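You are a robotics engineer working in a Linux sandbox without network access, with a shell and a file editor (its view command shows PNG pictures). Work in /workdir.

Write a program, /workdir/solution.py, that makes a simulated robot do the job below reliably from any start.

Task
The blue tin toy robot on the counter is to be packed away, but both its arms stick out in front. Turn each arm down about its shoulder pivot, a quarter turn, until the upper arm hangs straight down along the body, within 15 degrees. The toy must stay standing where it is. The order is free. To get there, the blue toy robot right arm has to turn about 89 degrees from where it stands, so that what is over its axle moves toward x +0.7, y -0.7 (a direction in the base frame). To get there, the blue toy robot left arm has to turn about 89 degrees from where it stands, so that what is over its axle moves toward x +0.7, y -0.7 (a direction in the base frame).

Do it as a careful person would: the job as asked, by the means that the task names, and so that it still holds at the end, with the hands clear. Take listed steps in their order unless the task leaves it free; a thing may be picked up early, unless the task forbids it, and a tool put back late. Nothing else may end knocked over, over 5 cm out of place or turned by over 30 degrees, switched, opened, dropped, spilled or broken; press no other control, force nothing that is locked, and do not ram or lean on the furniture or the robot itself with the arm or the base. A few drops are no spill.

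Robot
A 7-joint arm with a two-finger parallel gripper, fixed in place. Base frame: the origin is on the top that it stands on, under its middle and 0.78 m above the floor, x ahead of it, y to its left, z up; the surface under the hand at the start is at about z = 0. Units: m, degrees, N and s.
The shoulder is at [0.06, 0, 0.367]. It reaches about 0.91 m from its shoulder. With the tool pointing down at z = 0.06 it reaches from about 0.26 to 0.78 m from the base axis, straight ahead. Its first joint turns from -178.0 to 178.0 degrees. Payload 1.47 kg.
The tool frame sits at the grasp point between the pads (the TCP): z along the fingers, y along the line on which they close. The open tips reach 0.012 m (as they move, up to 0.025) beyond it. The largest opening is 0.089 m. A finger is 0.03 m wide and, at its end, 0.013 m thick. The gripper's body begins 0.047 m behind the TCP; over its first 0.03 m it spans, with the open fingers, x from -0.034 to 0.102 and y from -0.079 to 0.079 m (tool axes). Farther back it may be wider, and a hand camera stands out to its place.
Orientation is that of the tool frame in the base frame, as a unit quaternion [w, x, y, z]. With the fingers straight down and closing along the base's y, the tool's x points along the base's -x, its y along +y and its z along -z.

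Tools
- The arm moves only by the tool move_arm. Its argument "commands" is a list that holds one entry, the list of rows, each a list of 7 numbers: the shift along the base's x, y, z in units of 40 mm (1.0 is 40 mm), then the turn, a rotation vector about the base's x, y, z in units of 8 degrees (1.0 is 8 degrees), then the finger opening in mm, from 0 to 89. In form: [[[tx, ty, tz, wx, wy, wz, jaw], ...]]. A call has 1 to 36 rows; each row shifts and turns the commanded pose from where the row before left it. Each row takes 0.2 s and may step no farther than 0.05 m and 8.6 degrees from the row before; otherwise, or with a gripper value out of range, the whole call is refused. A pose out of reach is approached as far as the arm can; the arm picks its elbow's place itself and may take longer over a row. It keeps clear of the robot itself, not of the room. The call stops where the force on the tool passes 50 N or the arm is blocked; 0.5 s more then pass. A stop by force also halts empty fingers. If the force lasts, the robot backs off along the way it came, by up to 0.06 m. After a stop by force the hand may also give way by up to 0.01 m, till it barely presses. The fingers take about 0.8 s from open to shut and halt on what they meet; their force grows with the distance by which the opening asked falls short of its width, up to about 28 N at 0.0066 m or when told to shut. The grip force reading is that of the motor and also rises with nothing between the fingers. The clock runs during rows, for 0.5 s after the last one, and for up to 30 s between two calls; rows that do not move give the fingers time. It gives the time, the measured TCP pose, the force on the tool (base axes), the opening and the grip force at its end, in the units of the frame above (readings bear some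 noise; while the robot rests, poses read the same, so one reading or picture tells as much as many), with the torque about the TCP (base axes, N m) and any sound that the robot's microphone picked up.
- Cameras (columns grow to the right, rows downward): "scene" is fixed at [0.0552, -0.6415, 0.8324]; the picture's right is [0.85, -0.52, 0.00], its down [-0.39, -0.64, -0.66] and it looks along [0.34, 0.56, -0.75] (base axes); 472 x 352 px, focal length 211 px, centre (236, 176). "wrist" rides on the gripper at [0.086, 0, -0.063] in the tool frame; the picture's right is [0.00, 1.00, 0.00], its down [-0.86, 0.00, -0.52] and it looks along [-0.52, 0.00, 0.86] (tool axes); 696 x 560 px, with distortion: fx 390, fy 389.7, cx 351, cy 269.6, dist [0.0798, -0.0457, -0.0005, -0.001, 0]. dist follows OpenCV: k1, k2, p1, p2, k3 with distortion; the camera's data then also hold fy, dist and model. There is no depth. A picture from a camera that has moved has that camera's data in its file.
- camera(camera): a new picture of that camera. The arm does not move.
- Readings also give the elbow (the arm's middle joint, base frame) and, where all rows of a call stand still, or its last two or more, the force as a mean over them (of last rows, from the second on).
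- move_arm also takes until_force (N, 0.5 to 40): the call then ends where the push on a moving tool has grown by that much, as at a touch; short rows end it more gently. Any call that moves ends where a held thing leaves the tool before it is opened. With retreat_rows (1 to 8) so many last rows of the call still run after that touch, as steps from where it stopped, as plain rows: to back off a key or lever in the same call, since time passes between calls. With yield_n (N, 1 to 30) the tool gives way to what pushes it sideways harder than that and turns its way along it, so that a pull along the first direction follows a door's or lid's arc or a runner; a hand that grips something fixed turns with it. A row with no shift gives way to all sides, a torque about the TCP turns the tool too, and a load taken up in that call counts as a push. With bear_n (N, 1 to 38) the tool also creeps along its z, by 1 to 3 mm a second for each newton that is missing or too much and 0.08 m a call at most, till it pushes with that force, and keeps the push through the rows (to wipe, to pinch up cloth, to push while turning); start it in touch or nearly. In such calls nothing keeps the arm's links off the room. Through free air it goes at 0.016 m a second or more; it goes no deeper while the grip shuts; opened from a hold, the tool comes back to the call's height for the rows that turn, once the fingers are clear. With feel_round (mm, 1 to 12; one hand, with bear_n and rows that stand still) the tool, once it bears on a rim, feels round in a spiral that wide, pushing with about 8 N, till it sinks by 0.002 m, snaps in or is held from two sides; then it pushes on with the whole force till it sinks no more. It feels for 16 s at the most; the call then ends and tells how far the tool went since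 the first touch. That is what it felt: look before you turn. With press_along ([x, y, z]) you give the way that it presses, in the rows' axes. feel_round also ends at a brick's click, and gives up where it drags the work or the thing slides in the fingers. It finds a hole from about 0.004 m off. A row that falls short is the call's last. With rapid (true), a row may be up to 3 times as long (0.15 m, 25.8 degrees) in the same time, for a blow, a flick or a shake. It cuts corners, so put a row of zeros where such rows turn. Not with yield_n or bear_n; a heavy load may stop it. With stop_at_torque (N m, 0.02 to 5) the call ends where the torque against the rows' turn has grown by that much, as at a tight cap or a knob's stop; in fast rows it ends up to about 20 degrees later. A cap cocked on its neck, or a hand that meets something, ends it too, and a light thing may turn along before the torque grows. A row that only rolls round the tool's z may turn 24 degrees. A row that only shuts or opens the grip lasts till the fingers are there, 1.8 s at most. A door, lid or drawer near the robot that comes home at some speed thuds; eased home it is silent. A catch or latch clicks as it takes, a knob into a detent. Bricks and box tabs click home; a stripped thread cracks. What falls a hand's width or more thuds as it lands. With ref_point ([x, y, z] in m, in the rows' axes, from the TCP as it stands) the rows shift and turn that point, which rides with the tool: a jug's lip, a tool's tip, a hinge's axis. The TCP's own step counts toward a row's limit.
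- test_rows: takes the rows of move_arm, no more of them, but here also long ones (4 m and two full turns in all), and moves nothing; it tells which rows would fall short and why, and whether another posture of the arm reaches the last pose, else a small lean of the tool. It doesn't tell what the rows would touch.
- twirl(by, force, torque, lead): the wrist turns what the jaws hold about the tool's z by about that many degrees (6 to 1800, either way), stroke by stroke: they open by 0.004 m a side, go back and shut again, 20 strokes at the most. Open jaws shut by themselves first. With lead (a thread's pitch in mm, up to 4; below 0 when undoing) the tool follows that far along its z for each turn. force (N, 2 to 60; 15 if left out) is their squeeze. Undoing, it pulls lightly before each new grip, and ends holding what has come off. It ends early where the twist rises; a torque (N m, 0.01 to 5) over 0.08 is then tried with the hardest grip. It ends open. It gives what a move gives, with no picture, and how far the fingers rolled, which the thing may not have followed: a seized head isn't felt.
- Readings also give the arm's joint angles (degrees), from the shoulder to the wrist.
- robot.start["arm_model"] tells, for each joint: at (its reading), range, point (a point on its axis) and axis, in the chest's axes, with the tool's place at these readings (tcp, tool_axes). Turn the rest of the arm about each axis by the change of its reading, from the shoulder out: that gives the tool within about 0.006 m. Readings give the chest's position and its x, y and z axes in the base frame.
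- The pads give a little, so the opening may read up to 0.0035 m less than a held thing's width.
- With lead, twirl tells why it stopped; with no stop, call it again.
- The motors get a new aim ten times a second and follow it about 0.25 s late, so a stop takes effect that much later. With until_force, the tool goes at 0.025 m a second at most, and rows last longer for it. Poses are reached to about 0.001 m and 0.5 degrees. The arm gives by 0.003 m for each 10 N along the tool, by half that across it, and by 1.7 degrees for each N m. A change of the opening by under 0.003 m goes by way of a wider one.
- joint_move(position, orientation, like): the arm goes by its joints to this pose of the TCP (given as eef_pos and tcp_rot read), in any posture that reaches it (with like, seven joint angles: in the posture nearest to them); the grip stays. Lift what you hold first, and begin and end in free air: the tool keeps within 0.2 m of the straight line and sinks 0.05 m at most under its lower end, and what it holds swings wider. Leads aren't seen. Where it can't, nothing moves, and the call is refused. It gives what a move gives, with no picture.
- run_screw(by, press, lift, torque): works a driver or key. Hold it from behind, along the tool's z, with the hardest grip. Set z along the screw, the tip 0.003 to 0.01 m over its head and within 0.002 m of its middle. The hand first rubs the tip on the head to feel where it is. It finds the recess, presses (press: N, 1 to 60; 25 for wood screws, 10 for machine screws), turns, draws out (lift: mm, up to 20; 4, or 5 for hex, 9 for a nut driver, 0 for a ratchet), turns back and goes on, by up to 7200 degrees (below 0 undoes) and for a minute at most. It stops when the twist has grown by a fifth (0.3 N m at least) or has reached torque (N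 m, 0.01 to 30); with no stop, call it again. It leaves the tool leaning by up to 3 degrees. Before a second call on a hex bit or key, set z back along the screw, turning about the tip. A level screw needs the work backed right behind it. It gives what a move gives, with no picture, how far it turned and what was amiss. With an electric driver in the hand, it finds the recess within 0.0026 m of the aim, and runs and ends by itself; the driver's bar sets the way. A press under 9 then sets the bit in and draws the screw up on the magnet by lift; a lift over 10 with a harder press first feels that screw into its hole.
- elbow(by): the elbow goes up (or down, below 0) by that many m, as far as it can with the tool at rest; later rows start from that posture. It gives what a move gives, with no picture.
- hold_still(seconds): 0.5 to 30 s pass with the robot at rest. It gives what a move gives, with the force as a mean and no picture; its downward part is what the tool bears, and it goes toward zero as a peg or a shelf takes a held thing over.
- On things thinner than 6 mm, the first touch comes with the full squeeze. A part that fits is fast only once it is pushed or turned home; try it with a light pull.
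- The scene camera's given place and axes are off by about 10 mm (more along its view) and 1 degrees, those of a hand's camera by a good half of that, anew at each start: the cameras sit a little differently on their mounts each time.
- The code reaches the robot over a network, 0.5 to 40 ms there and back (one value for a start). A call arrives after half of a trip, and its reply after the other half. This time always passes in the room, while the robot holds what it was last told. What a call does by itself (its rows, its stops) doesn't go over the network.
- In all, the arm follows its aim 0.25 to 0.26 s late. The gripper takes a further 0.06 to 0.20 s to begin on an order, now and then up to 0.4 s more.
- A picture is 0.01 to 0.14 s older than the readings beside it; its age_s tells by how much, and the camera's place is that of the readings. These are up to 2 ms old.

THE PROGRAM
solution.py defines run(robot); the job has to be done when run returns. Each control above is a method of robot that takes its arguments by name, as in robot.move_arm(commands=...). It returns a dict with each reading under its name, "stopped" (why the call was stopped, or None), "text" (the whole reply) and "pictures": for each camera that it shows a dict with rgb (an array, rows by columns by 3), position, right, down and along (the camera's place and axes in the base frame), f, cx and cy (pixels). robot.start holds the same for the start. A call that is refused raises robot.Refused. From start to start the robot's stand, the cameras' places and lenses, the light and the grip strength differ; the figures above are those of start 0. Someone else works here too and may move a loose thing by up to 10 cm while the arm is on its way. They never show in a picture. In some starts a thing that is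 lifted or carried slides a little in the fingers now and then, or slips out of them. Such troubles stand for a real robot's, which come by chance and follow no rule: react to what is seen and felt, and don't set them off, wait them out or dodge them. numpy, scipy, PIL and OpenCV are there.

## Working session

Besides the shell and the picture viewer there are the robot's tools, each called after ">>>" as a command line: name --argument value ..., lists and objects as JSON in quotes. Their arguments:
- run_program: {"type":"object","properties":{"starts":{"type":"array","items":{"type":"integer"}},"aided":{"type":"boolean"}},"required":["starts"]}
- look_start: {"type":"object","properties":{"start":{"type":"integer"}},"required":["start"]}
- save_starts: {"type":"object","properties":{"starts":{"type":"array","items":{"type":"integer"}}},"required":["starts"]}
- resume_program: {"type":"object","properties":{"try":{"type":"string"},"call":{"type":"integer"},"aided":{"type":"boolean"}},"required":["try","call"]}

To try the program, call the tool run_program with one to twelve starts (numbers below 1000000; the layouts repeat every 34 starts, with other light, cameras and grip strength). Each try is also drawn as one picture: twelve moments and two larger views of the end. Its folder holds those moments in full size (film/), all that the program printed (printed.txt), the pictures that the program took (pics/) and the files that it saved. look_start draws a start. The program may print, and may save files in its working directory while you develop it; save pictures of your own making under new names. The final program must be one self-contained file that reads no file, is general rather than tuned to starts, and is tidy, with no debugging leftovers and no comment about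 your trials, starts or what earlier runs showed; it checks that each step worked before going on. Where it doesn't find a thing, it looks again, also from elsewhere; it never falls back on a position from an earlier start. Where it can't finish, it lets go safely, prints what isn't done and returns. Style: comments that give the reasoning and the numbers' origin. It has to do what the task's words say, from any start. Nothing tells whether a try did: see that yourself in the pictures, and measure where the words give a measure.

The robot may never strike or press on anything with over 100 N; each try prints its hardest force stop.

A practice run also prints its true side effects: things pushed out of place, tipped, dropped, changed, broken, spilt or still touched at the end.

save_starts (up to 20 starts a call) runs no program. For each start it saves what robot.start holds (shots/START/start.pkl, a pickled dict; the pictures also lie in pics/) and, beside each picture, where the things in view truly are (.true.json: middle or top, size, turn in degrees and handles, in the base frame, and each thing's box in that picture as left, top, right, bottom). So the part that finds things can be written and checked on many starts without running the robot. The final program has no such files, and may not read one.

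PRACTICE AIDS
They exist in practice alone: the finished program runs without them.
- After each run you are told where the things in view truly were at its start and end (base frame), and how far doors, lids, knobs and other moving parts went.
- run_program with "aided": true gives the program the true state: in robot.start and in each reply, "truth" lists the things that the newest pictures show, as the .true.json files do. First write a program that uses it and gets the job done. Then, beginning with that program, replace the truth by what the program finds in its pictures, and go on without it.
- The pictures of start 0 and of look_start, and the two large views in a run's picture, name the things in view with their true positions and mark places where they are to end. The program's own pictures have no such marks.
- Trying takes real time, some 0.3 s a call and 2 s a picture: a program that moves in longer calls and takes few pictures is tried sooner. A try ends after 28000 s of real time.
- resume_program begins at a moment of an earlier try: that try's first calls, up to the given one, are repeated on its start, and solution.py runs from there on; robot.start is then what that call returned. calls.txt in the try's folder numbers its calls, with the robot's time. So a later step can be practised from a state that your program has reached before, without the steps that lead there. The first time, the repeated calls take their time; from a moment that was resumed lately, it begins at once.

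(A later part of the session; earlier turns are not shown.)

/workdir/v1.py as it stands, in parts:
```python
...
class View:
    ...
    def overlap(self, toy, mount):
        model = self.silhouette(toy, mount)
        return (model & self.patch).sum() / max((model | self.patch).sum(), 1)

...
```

View /workdir/a.png

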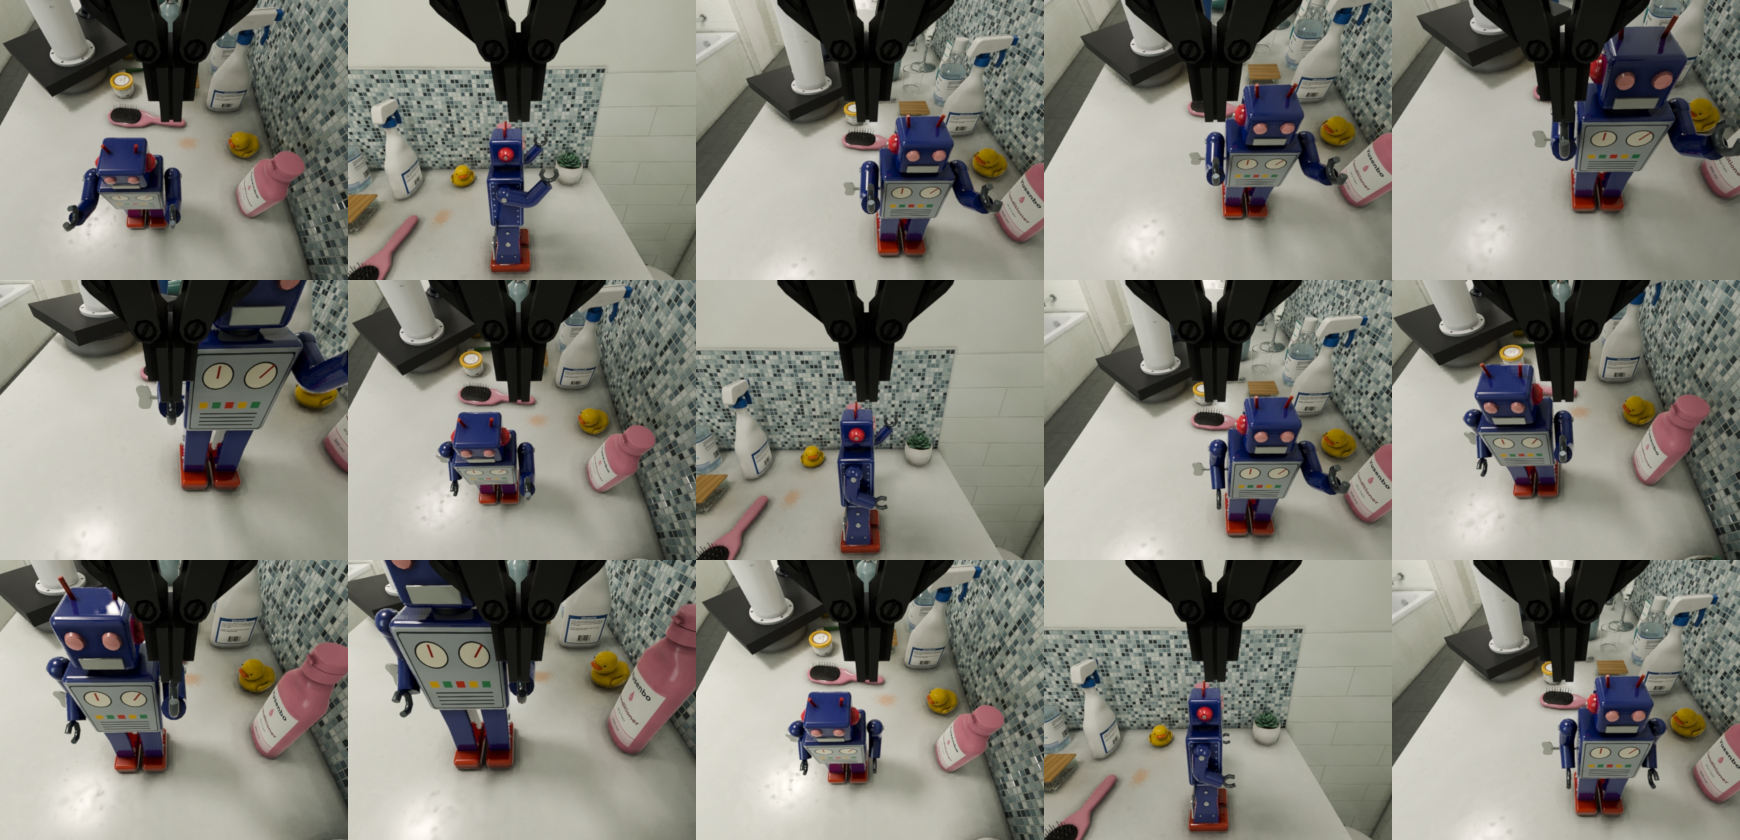

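```bash
cd /workdir && wc -l solution.py && cat solution.py && ls runs
```

```text
580 solution.py
"""Turn both arms of the blue tin robot down, leaving the toy standing where it is.

The toy is found by matching the outline of a simple model of it to the blue in
the hand camera's pictures. Each arm is then pressed down by its claw with the
shut fingertips, along the claw's arc about the shoulder pivot. A press from
above points at the toy's feet, so it neither tips nor drags the toy, and unlike
a grip it forgives a few millimetres of error. The toy is measured anew before
and after each press.

Toy frame: origin on the counter between the feet, x ahead of the toy, y to its
left, z up. A `toy` is the array [x, y, heading, right angle, left angle], where
an arm's angle is what it still has to turn. Units are m and degrees.
"""
import cv2
import numpy as np
from scipy.ndimage import map_coordinates
from scipy.optimize import least_squares
from scipy.spatial.transform import Rotation

# ---------------------------------------------------------------- the job

ARM_NAMES = ("right", "left")
HEADING, ANGLES = 2, 3     # places in a `toy` array
TASK_HEADING = -45.0       # the task's direction (+0.7, -0.7): a first guess only
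RAISED = 89.0              # the task's turn; the joint has its stop at 0
# The upper arm is plumb at an angle of 14 (see ELBOW). Midway between that and
# the full quarter turn both are met with 8 degrees to spare, and the arm is
# never driven against its stop, which would rock the toy.
AIM_ANGLE = 7.0
DONE_ANGLE = 12.0          # the task's 15 degrees less the 3 that a fit may be off
MAX_PRESSES = 8            # two are needed; the rest are for repeats

# ---------------------------------------------------------------- the toy's shape
# Measured in hand camera pictures. Arm points are given from the pivot, arm raised.

PIVOTS = np.array([[0, -0.057, 0.205], [0, 0.057, 0.205]])
ELBOW = np.array([0.0351, 0, -0.0095])
WRIST = np.array([0.0601, 0, 0.0168])
# The tip of the claw's rear prong is the claw's top throughout the turn. With
# the 30 mm wide fingertips centred on it, they cannot drop into the claw's mouth.
PRONG = np.array([0.0527, 0, 0.0425])
TOY_MIDDLE = 0.18          # height of the middle of its blue parts

# ---------------------------------------------------------------- the hand

TIP = 0.0245               # the shut fingertips lie this far beyond the TCP
SAFE_HEIGHT = 0.34         # TCP height with the tips 25 mm over the 0.29 m tall toy
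HOME = np.array([0.38, 0.0, 0.45])           # free air ahead of the robot's base
HOME_JOINTS = [0, -30, 0, 125, 0, 85, 45]    # elbow up, wrist far from its limits
TRAVEL_STEP = 0.03         # per row; a row may be 0.05 m long at most
FINE_STEP = 0.005          # 25 mm/s, slow enough to arrive within 1 mm
TURN_STEP = 7.5            # per row; a row may turn 8.6 degrees at most
GUARD_FORCE = 4.0          # N; an arm turns with under 1 N, the reading's noise is 1 N
# The hand leans out to the toy's front as it goes down, to keep the gripper's
# body off the toy's head. The lesser lean still clears it and reaches farther.
START_LEAN, END_LEANS = 5.0, (22.0, 10.0)
HOVER_GAP, NEAR_GAP = 0.07, 0.012            # fingertips to claw, for the last two looks

# ---------------------------------------------------------------- judging pictures

MIN_OVERLAP = 0.45         # of model and blue patch; a right match has 0.65 or more
MIN_AGREEMENT = 0.5        # share of the outline on an edge; a right fit has about 0.75
# The hand camera's stated place is off by some 5 mm and 0.6 degrees (shift, turn).
MOUNT_SPREAD = np.array([0.005] * 3 + [0.6] * 3)
NO_MOUNT_ERROR = np.zeros(6)
TOY_SPREAD = np.array([0.1, 0.1, 30, 30, 30])    # loose: only holds what isn't seen


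class GiveUp(Exception):
    """The job cannot be carried on."""


# ================================================================ geometry

def turn(axis, degrees):
    return Rotation.from_euler(axis, degrees, degrees=True).as_matrix()


def ball(centre, radius, count=120):
    """Points spread evenly over a sphere (a golden-angle spiral)."""
    k = np.arange(count) + 0.5
    z = 1 - 2 * k / count
    around = np.pi * (3 - 5 ** 0.5) * k
    ring = np.sqrt(1 - z * z)
    return centre + radius * np.c_[ring * np.cos(around), ring * np.sin(around), z]


def box(xs, ys, zs, rounding=0.0):
    inward = np.array([rounding, -rounding])
    corners = np.array([(x, y, z) for x in xs + inward for y in ys + inward for z in zs + inward])
    return np.vstack([ball(c, rounding, 40) for c in corners]) if rounding else corners


def disc(centre, normal, radius):
    u, v = np.linalg.svd([normal])[2][1:]
    around = np.linspace(0, 2 * np.pi, 24, endpoint=False)[:, None]
    return centre + radius * (np.cos(around) * u + np.sin(around) * v)


def toy_parts():
    """Convex parts as (arm that carries it or None, is blue, points on its hull)."""
    torso = box((-0.0285, 0.0274), (-0.0425, 0.0425), (0.1227, 0.2198), 0.005)
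    head = box((-0.0228, 0.0260), (-0.0264, 0.0264), (0.2300, 0.2745), 0.005)
    chest_plate = box((0.0274, 0.0279), (-0.0407, 0.0407), (0.1231, 0.2169))
    leg_span = (0.0095, 0.0378)
    thigh = box((-0.019, 0.019), leg_span, (0.08, 0.1227))
    shin = np.vstack([box((-0.019, 0.019), leg_span, (0.08, 0.08)),
                      box((-0.0227, 0.0203), leg_span, (0.023, 0.023))])
    ear = np.vstack([disc([0, 0.0264, 0.2524], [0, 1, 0], 0.0127),
                     disc([0, 0.0380, 0.2524], [0, 1, 0], 0.003)])
    shoulder = ball(np.zeros(3), 0.0113)
    upper_arm = np.vstack([ball(np.zeros(3), 0.0105), ball(ELBOW, 0.0105)])
    forearm = np.vstack([ball(ELBOW, 0.0105), disc(WRIST, WRIST - ELBOW, 0.0092)])
    parts = [(None, True, torso), (None, True, head), (None, False, chest_plate)]
    for arm, mirror in enumerate(([1, -1, 1], [1, 1, 1])):
        parts += [(None, True, thigh * mirror), (None, True, shin * mirror),
                  (None, False, ear * mirror),
                  (arm, True, shoulder), (arm, True, upper_arm), (arm, True, forearm)]
    return parts


PARTS = toy_parts()
BACKGROUND, HIDDEN = len(PARTS), len(PARTS) + 1      # labels beside the parts' numbers
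IS_BLUE = np.array([blue for _, blue, _ in PARTS] + [False, False])
# The shut fingers in the tool frame, with 5 mm more for the camera's mounting error.
FINGERS = np.vstack([box((-0.02, 0.02), (-0.015, 0.015), (TIP + 0.005,) * 2),
                     box((-0.02, 0.02), (-0.045, 0.045), (-0.04, -0.04))])


def place(toy, points, arm=None):
    """Points of the toy's body, or of one of its arms, in the base frame."""
    if arm is not None:
        points = points @ turn("y", RAISED - toy[ANGLES + arm]).T + PIVOTS[arm]
    return points @ turn("z", toy[HEADING]).T + [toy[0], toy[1], 0]


def changed(toy, index, value):
    toy = toy.copy()
    toy[index] = value
    return toy


def has_moved(before, after, distance, degrees):
    return (np.linalg.norm(after[:2] - before[:2]) > distance
            or abs(after[HEADING] - before[HEADING]) > degrees)


def hand_axes(heading, lean):
    """Fingers down, the camera's side towards `heading`, the wrist leaning that way."""
    return turn("z", heading) @ turn("y", lean) @ turn("x", 180)


# ================================================================ seeing

def blueness(rgb):
    """1 on the toy's deep blue, 0 on greys, reds and the greener blues of tiles and labels."""
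    image = cv2.GaussianBlur(rgb.astype(np.float32), (0, 0), 0.8)
    # The brighter half of the picture is counter and wall: it gives the light's colour.
    sample = image[::4, ::4].reshape(-1, 3)
    brightness = sample.sum(axis=1)
    white = np.median(sample[brightness >= np.median(brightness)], axis=0)
    r, g, b = np.moveaxis(image / np.maximum(white, 1), 2, 0)
    # The 0.08 quiets the grain in dark places; the toy's paint scores 0.3 to 0.5.
    return np.clip((b - g - np.abs(r - g)) / (b + 0.08) / 0.3, 0, 1)


class View:
    """A picture with its camera. `hand` is the tool's pose if its fingers are in view."""

    def __init__(self, picture, hand=None):
        self.picture = picture
        self.position = np.array(picture["position"])
        axes = np.column_stack([picture["right"], picture["down"], picture["along"]])
        self.axes = Rotation.from_matrix(axes).as_matrix()
        self.blue = blueness(picture["rgb"])
        self.hidden = np.zeros(self.blue.shape, np.uint8)
        if hand is not None:
            corners = self.project(FINGERS @ hand[1].T + hand[0], NO_MOUNT_ERROR)
            cv2.fillConvexPoly(self.hidden, cv2.convexHull(np.int32(corners)), 1)
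        self.patch = self.toy_patch()

    def project(self, points, mount):
        """Pixels of base frame points; `mount` is the camera's own shift and turn."""
        local = (points - self.position) @ self.axes - mount[:3]
        local = local @ Rotation.from_rotvec(mount[3:], degrees=True).as_matrix()
        # The clip lies outside the picture; farther out the lens formula folds back.
        x, y = np.clip(local[:, :2] / np.maximum(local[:, 2:], 1e-3), -1.4, 1.4).T
        k1, k2, p1, p2, k3 = self.picture.get("dist", np.zeros(5))
        r2 = x * x + y * y
        radial = 1 + r2 * (k1 + r2 * (k2 + r2 * k3))
        u = x * radial + 2 * p1 * x * y + p2 * (r2 + 2 * x * x)
        v = y * radial + 2 * p2 * x * y + p1 * (r2 + 2 * y * y)
        f = self.picture["f"]
        return np.c_[f * u + self.picture["cx"], self.picture.get("fy", f) * v + self.picture["cy"]]

    def toy_patch(self):
        """The largest group of blue pixels, gaps such as the chest plate bridged."""
        mask = (self.blue > 0.65) & (self.hidden == 0)
        bridge = np.ones((int(self.picture["f"] / 12),) * 2, np.uint8)    # about 5 degrees
        _, groups = cv2.connectedComponents(cv2.dilate(np.uint8(mask), bridge))
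        return mask & (groups == np.argmax(np.bincount(groups[mask], minlength=1)))

    def render(self, toy, mount):
        """The label of each pixel, and each part's rim as (number, points, pixels)."""
        placed = [place(toy, points, arm) for arm, _, points in PARTS]
        distances = [np.linalg.norm(points.mean(axis=0) - self.position) for points in placed]
        labels = np.full(self.blue.shape, BACKGROUND, np.uint8)
        rims = []
        for number in np.argsort(distances)[::-1].tolist():    # near parts paint over far ones
            pixels = self.project(placed[number], mount)
            hull = cv2.convexHull(np.float32(pixels), returnPoints=False)[:, 0]
            cv2.fillConvexPoly(labels, np.int32(np.round(pixels[hull] * 8)), number, shift=3)
            rims.append((number, PARTS[number][2][hull], pixels[hull]))
        labels[self.hidden > 0] = HIDDEN
        return labels, rims

    def silhouette(self, toy, mount):
        return IS_BLUE[self.render(toy, mount)[0]]

    def overlap(self, toy, mount):
        model = self.silhouette(toy, mount)
        return (model & self.patch).sum() / max((model | self.patch).sum(), 1)

    def outline(self, toy, mount):
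        """For each part, where it should show an edge of the blue.

        Yields (arm, points 5 px apart, their directions out of the blue in the picture).
        """
        labels, rims = self.render(toy, mount)
        for number, points, pixels in rims:
            sides = np.roll(pixels, -1, axis=0) - pixels
            lengths = np.linalg.norm(sides, axis=1) + 1e-9
            ends = np.r_[0, np.cumsum(lengths)]
            along = np.arange(0, ends[-1], 5.0)
            k = np.searchsorted(ends, along, "right") - 1
            share = ((along - ends[k]) / lengths[k])[:, None]
            spots = pixels[k] + share * sides[k]
            normals = np.c_[sides[k, 1], -sides[k, 0]] / lengths[k, None]
            inside, outside = (
                map_coordinates(labels, (spots + reach * normals).T[::-1], order=0, cval=HIDDEN)
                for reach in (-3, 3))
            shows = (inside == number) & (outside != HIDDEN) & (IS_BLUE[outside] != IS_BLUE[number])
            if shows.any():
                samples = points[k] + share * (np.roll(points, -1, axis=0) - points)[k]
                sign = 1 if IS_BLUE[number] else -1
                yield PARTS[number][0], samples[shows], sign * normals[shows]

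    def edges(self, pixels, normals, reach):
        """How far along its normal the blue ends near each pixel, and whether it does."""
        steps = np.arange(-reach - 3, reach + 3.1, 0.5)
        spots = pixels[:, None] + steps[:, None] * normals[:, None]
        profile = map_coordinates(self.blue, np.moveaxis(spots, 2, 0)[::-1], order=1, mode="nearest")
        drop, steps = profile[:, :-6] - profile[:, 6:], steps[3:-3]    # over 3 px, an edge's blur
        best = np.argmax(drop * np.exp(-0.5 * (steps / reach) ** 2), axis=1)
        weights = np.clip(drop, 0, 1) ** 2 * (np.abs(steps - steps[best, None]) <= 2)
        offsets = weights @ steps / (weights.sum(axis=1) + 1e-9)
        return offsets, drop[np.arange(len(best)), best] > 0.3

    def matches(self, toy, mount, reach):
        """Yields (arm, points, normals, pixels of the edges found for them) per rigid piece."""
        outline = list(self.outline(toy, mount))
        for arm in {piece[0] for piece in outline}:
            points = np.vstack([piece[1] for piece in outline if piece[0] == arm])
            normals = np.vstack([piece[2] for piece in outline if piece[0] == arm])
            pixels = self.project(place(toy, points, arm), mount)
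            offsets, found = self.edges(pixels, normals, reach)
            yield arm, points[found], normals[found], (pixels + offsets[:, None] * normals)[found]

    def agreement(self, toy, mount):
        """The share of the model's outline that lies within 2 px of an edge."""
        hits = []
        for arm, points, normals in self.outline(toy, mount):
            offsets, found = self.edges(self.project(place(toy, points, arm), mount), normals, 3)
            hits.extend(found & (np.abs(offsets) < 2))
        return np.mean(hits) if len(hits) >= 40 else 0.0    # fewer: the toy is all but out of view


def middle_of(mask):
    return np.argwhere(mask).mean(axis=0)[::-1]


def centre_on_patch(view, toy, mount):
    """Slide the toy over the counter till its silhouette's middle meets the patch's."""
    def on_middle_plane(pixel):
        picture = view.picture
        ray = view.axes @ np.r_[(pixel - [picture["cx"], picture["cy"]]) / picture["f"], 1]
        return view.position[:2] + ray[:2] * (TOY_MIDDLE - view.position[2]) / min(ray[2], -0.1)

    target = on_middle_plane(middle_of(view.patch))
    toy = changed(toy, slice(0, 2), target)
    for _ in range(4):
        model = view.silhouette(toy, mount)
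        if model.any():
            toy[:2] += target - on_middle_plane(middle_of(model))
    return toy


def rough_fit(view, guess, mount):
    """The toy's place, to a centimetre or two, wherever it is in the view; or None."""
    if view.patch.sum() < 60:    # a quarter of the toy's pixels in the scene camera
        return None
    candidates = [centre_on_patch(view, changed(guess, HEADING, guess[HEADING] + swing), mount)
                  for swing in range(-45, 46, 15)]
    toy = max(candidates, key=lambda candidate: view.overlap(candidate, mount))
    return toy if view.overlap(toy, mount) >= MIN_OVERLAP else None


def rough_angles(views, toy, mount):
    """Try each arm through its whole range, so that no angle is merely assumed."""
    for index in (ANGLES, ANGLES + 1):
        toy = max((changed(toy, index, angle) for angle in range(0, 121, 10)),
                  key=lambda candidate: sum(view.overlap(candidate, mount) for view in views))
    return toy


def fine_fit(views, toy, mount, calibrate=False):
    """Pull the model's outline onto the edges. Returns toy, mount and the worst agreement.

    With `calibrate` the camera's mounting error is fitted too. That takes views
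    with the hand turned different ways: the error turns with it, the toy doesn't.
    """
    state = np.r_[toy, mount]
    expected = np.r_[toy, NO_MOUNT_ERROR if calibrate else mount]
    spread = np.r_[TOY_SPREAD, MOUNT_SPREAD * (1 if calibrate else 1e-3)]

    def misfit(state, matches, tolerance):
        gaps = [((view.project(place(state, points, arm), state[5:]) - edges) * normals).sum(axis=1)
                for view, arm, points, normals, edges in matches]
        gaps = np.concatenate([[], *gaps])
        # A Cauchy loss, so that glints and shadows, which give false edges, count little.
        damped = np.sign(gaps) * tolerance * np.sqrt(np.log1p((gaps / tolerance) ** 2))
        return np.r_[damped / 2, (state - expected) / spread]    # edges are good to 2 px

    for reach in (20, 20, 12, 8, 5, 4, 3):    # px; from a rough fit's error down to the blur
        matches = [(view, *match) for view in views
                   for match in view.matches(state[:5], state[5:], reach)]
        state = least_squares(misfit, state, args=(matches, reach / 4), x_scale=spread, max_nfev=8).x
    toy, mount = state[:5], state[5:]
    return toy, mount, min(view.agreement(toy, mount) for view in views)


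# ================================================================ moving

def turn_between(axes, goal):
    return Rotation.from_matrix(goal @ axes.T).as_rotvec(degrees=True)


class Hand:
    """Moves the tool to poses, each a (position, axes) in the base frame."""

    def __init__(self, robot):
        self.robot = robot
        self.read(robot.start)
        self.aim = self.pose    # the commanded pose, which the rows count from

    def read(self, reply):
        w, x, y, z = reply["tcp_rot"]
        self.pose = np.array(reply["eef_pos"]), Rotation.from_quat([x, y, z, w]).as_matrix()

    def rows(self, poses, step, opening=0):
        rows = []
        for (here, axes), (there, goal) in zip([self.aim, *poses], poses):
            shift, twist = there - here, turn_between(axes, goal)
            count = int(max(np.linalg.norm(shift) / step, np.linalg.norm(twist) / TURN_STEP)) + 1
            rows += [[*(shift / count / 0.04).tolist(), *(twist / count / 8).tolist(), opening]] * count
        return rows

    def reaches(self, poses):
        reply = self.robot.test_rows(commands=[self.rows(poses, TRAVEL_STEP)])
        return "fall short" not in reply["text"]

    def move(self, poses, step=TRAVEL_STEP, opening=0, **options):
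        """Go through the poses; tells whether the hand arrived at the last."""
        rows = self.rows(poses, step, opening)
        for first in range(0, len(rows), 36):
            reply = self.robot.move_arm(commands=[rows[first:first + 36]], **options)
            self.read(reply)
            if reply["stopped"]:
                break
        # Fast moves end up to 4 mm and 0.7 degrees off; beyond that it fell short,
        # and the next rows count from where it is.
        arrived = (not reply["stopped"]
                   and np.linalg.norm(self.pose[0] - poses[-1][0]) < 0.006
                   and np.linalg.norm(turn_between(self.pose[1], poses[-1][1])) < 2)
        self.aim = poses[-1] if arrived else self.pose
        return arrived

    def creep(self, poses):
        """Move slowly, stopping at anything firmer than the toy's joints."""
        return self.move(poses, FINE_STEP, until_force=GUARD_FORCE)

    def trim(self):
        """Take out what is left of the position error; tells whether it is gone."""
        goal = self.aim
        for _ in range(2):
            if np.linalg.norm(self.pose[0] - goal[0]) > 0.0015:
                self.aim = self.pose[0], goal[1]
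                self.creep([goal])
        return np.linalg.norm(self.pose[0] - goal[0]) < 0.003

    def rise(self, height, opening=0):
        position, axes = self.aim
        self.move([(np.r_[position[:2], max(position[2], height)], axes)], opening=opening)

    def withdraw(self):
        """From beside the toy, back off along the fingers and then go straight up."""
        position, axes = self.aim
        if position[2] < SAFE_HEIGHT - 0.01:
            self.move([(position - 0.025 * axes[:, 2], axes)], 2 * FINE_STEP)
            self.rise(SAFE_HEIGHT)

    def go_home(self):
        """Take up one known posture, so that the elbow stays high over the counter."""
        self.rise(HOME[2])
        position, axes = self.aim
        # The hand swings along with the arm, so its last joint keeps off its limit,
        # and makes its half turn only in the free air at HOME.
        bearing = np.degrees(np.arctan2(position[1], position[0]))
        self.move([(HOME, turn("z", -bearing) @ axes)])
        self.aim = HOME, hand_axes(TASK_HEADING, 0)
        x, y, z, w = Rotation.from_matrix(self.aim[1]).as_quat().tolist()
        reply = self.robot.joint_move(position=HOME.tolist(), orientation=[w, x, y, z],
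                                      like=HOME_JOINTS)
        self.read(reply)
        if reply["stopped"] or np.linalg.norm(self.pose[0] - HOME) > 0.006:
            self.aim = self.pose
            raise GiveUp("the arm did not get into its working posture")

    def look(self, pose=None):
        if pose is not None:
            self.move([pose])    # a view from short of the pose serves as well
        return View(self.robot.camera(camera="wrist")["pictures"]["wrist"], self.pose)


# ================================================================ the job

def viewpoints(toy):
    """Three poses over the toy: the first and last see its arms past the torso, one
    each, and the second, from the side nearer the robot, fixes the camera's error."""
    side = np.sign(-toy[:2] @ turn("z", toy[HEADING])[:2, 1]) or 1
    spots = (((0.03, -0.05 * side, 0.40), 0, 0),
             ((0.02, 0.17 * side, 0.38), 90 * side, 33),
             ((0.06, 0.06 * side, 0.36), 0, 15))
    return [(place(toy, np.array(spot)), hand_axes(toy[HEADING] + swing, lean))
            for spot, swing, lean in spots]


def press_pose(toy, arm, angle, end_lean, gap=0.0):
    """The tool's pose with the fingertips `gap` over the claw of an arm at `angle`."""
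    lean = np.interp(angle, [AIM_ANGLE, RAISED], [end_lean, START_LEAN])
    axes = hand_axes(toy[HEADING], lean)
    prong = place(changed(toy, ANGLES + arm, angle), PRONG, arm)
    return prong - (TIP + gap) * axes[:, 2], axes


class Job:
    def __init__(self, robot):
        self.robot = robot
        self.hand = Hand(robot)
        self.mount = NO_MOUNT_ERROR
        self.toy = np.array([0, 0, TASK_HEADING, RAISED, RAISED])    # its place is not known yet
        self.seen_down = [False, False]

    def search_views(self):
        yield View(self.robot.camera(camera="scene")["pictures"]["scene"]), NO_MOUNT_ERROR
        # The hand camera looks back and to the left, so from this arc it sees the
        # counter ahead without the hand going where nothing has been seen yet.
        for bearing in (-20, 0, -45):
            position = turn("z", bearing) @ [0.58, 0, HOME[2]]
            yield self.hand.look((position, hand_axes(TASK_HEADING, 0))), self.mount

    def search(self):
        """Find roughly where the toy stands."""
        for view, mount in self.search_views():
            found = rough_fit(view, self.toy, mount)
            if found is not None:
                self.toy[:2] = found[:2]
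                return
        raise GiveUp("the toy is not to be seen standing on the counter")

    def measure(self):
        """Fix the toy's place and both arms' angles from three views that agree."""
        for _ in range(5):
            first = self.hand.look(viewpoints(self.toy)[0])
            found = rough_fit(first, self.toy, self.mount)
            if found is None:
                self.search()
                continue
            off_centre = has_moved(self.toy, found, 0.04, 20)
            self.toy = fine_fit([first], rough_angles([first], found, self.mount), self.mount)[0]
            if off_centre:
                continue
            views = [first] + [self.hand.look(pose) for pose in viewpoints(self.toy)[1:]]
            toy, mount, _ = fine_fit(views, self.toy, self.mount, calibrate=True)
            toy, mount, agreement = fine_fit(views, rough_angles(views, toy, mount), mount,
                                             calibrate=True)
            # The views disagree if the toy was moved between them: then take them anew.
            if agreement >= MIN_AGREEMENT:
                self.toy, self.mount = toy, mount
                self.seen_down = [angle <= DONE_ANGLE for angle in toy[ANGLES:]]
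                return
        raise GiveUp("the pictures of the toy do not agree")

    def still_there(self, distance, degrees):
        """One look from where the hand is: does the toy stand as it was measured?"""
        toy, _, agreement = fine_fit([self.hand.look()], self.toy, self.mount)
        return agreement >= MIN_AGREEMENT and not has_moved(self.toy, toy, distance, degrees)

    def press(self, arm):
        """Press one arm down. Returns why it was broken off, or None."""
        hand, toy = self.hand, self.toy
        angle = toy[ANGLES + arm]
        arc = np.linspace(angle, AIM_ANGLE, int((angle - AIM_ANGLE) / 7) + 2)    # chords sag 0.1 mm
        for lean in END_LEANS:
            hover = press_pose(toy, arm, max(angle, RAISED), lean, HOVER_GAP)
            near = press_pose(toy, arm, angle, lean, NEAR_GAP)
            path = [press_pose(toy, arm, step, lean) for step in arc]
            if hand.reaches([hover, near, *path]):
                break
        else:
            raise GiveUp(f"the toy's {ARM_NAMES[arm]} arm is out of reach")

        # The shut tips are 13 mm thick and the claw 5 mm, so 3 mm off still bears well.
        if not hand.move([hover]):
            return "the hand did not get over the claw"
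        if not self.still_there(0.003, 3):
            return "the toy is not where it was measured"
        if not (hand.creep([near]) and hand.trim()):
            return "the hand did not get down to the claw"
        if not self.still_there(0.003, 3):
            return "the toy is not where it was measured"

        # Look halfway, while the toy is still well in view: had the fingers
        # caught on the claw, it would have begun to twist.
        half = len(path) // 2
        if not hand.creep(path[:half]):
            return "the hand was held up"
        self.toy = changed(toy, ANGLES + arm, arc[half - 1])
        if not self.still_there(0.005, 4):
            return "the toy shifted"
        if not hand.creep(path[half:]):
            return "the hand was held up"
        self.toy = changed(toy, ANGLES + arm, AIM_ANGLE)
        return None

    def work(self):
        self.hand.go_home()
        self.search()
        self.measure()
        for _ in range(MAX_PRESSES):
            if all(self.seen_down):
                return
            arm = self.seen_down.index(False)
            before = self.toy
            trouble = self.press(arm)
            self.hand.withdraw()
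            if trouble:
                print(f"The press on the {ARM_NAMES[arm]} arm was broken off: {trouble}.")
            self.measure()
            if has_moved(before, self.toy, 0.01, 10):
                print(f"The toy has moved by {np.linalg.norm(self.toy[:2] - before[:2]):.3f} m "
                      f"and turned by {self.toy[HEADING] - before[HEADING]:.0f} degrees.")

    def report(self):
        for name, down, angle in zip(ARM_NAMES, self.seen_down, self.toy[ANGLES:]):
            if down:
                print(f"The toy's {name} arm is down, {angle:.0f} degrees short of its stop.")
            else:
                print(f"Not done: the toy's {name} arm has not been seen hanging down.")


def run(robot):
    job = Job(robot)
    try:
        job.work()
    except (GiveUp, robot.Refused) as reason:
        print(f"Stopping: {reason}.")
    job.hand.withdraw()
    job.hand.rise(HOME[2], opening=89)
    job.report()
002_start1
004_start2
005_start3
006_start11
006_start15
006_start28
006_start31
006_start7
006_start9
007_start11
008_start0
008_start1
008_start4
008_start6
```

```bash
cd /workdir && cmp solution.py v1.py; cat > diag_tail.py <<'EOF'


# ---- temporary diagnostics
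import time as _time
_rough, _fine = rough_fit, fine_fit
LOG = []


def rough_fit(view, guess, mount):
    toy = _rough(view, guess, mount)
    LOG.append("R%s:%s" % ("s" if view.blue.shape[0] < 400 else "w", "None" if toy is None else "%.2f" % view.overlap(toy, mount)))
    return toy


def fine_fit(views, toy, mount, calibrate=False):
    out = _fine(views, toy, mount, calibrate)
    if len(views) == 1:
        LOG.append("f%.2f(%.1fmm,%.1f)" % (out[2], 1000 * np.linalg.norm(out[0][:2] - toy[:2]), out[0][2] - toy[2]))
    else:
        LOG.append("F%.2f" % out[2])
    return out


_run = run


def run(robot):
    try:
        _run(robot)
    finally:
        print(" ".join(LOG))
EOF
cat v1.py diag_tail.py > solution.py
```

```text
(no output)
```

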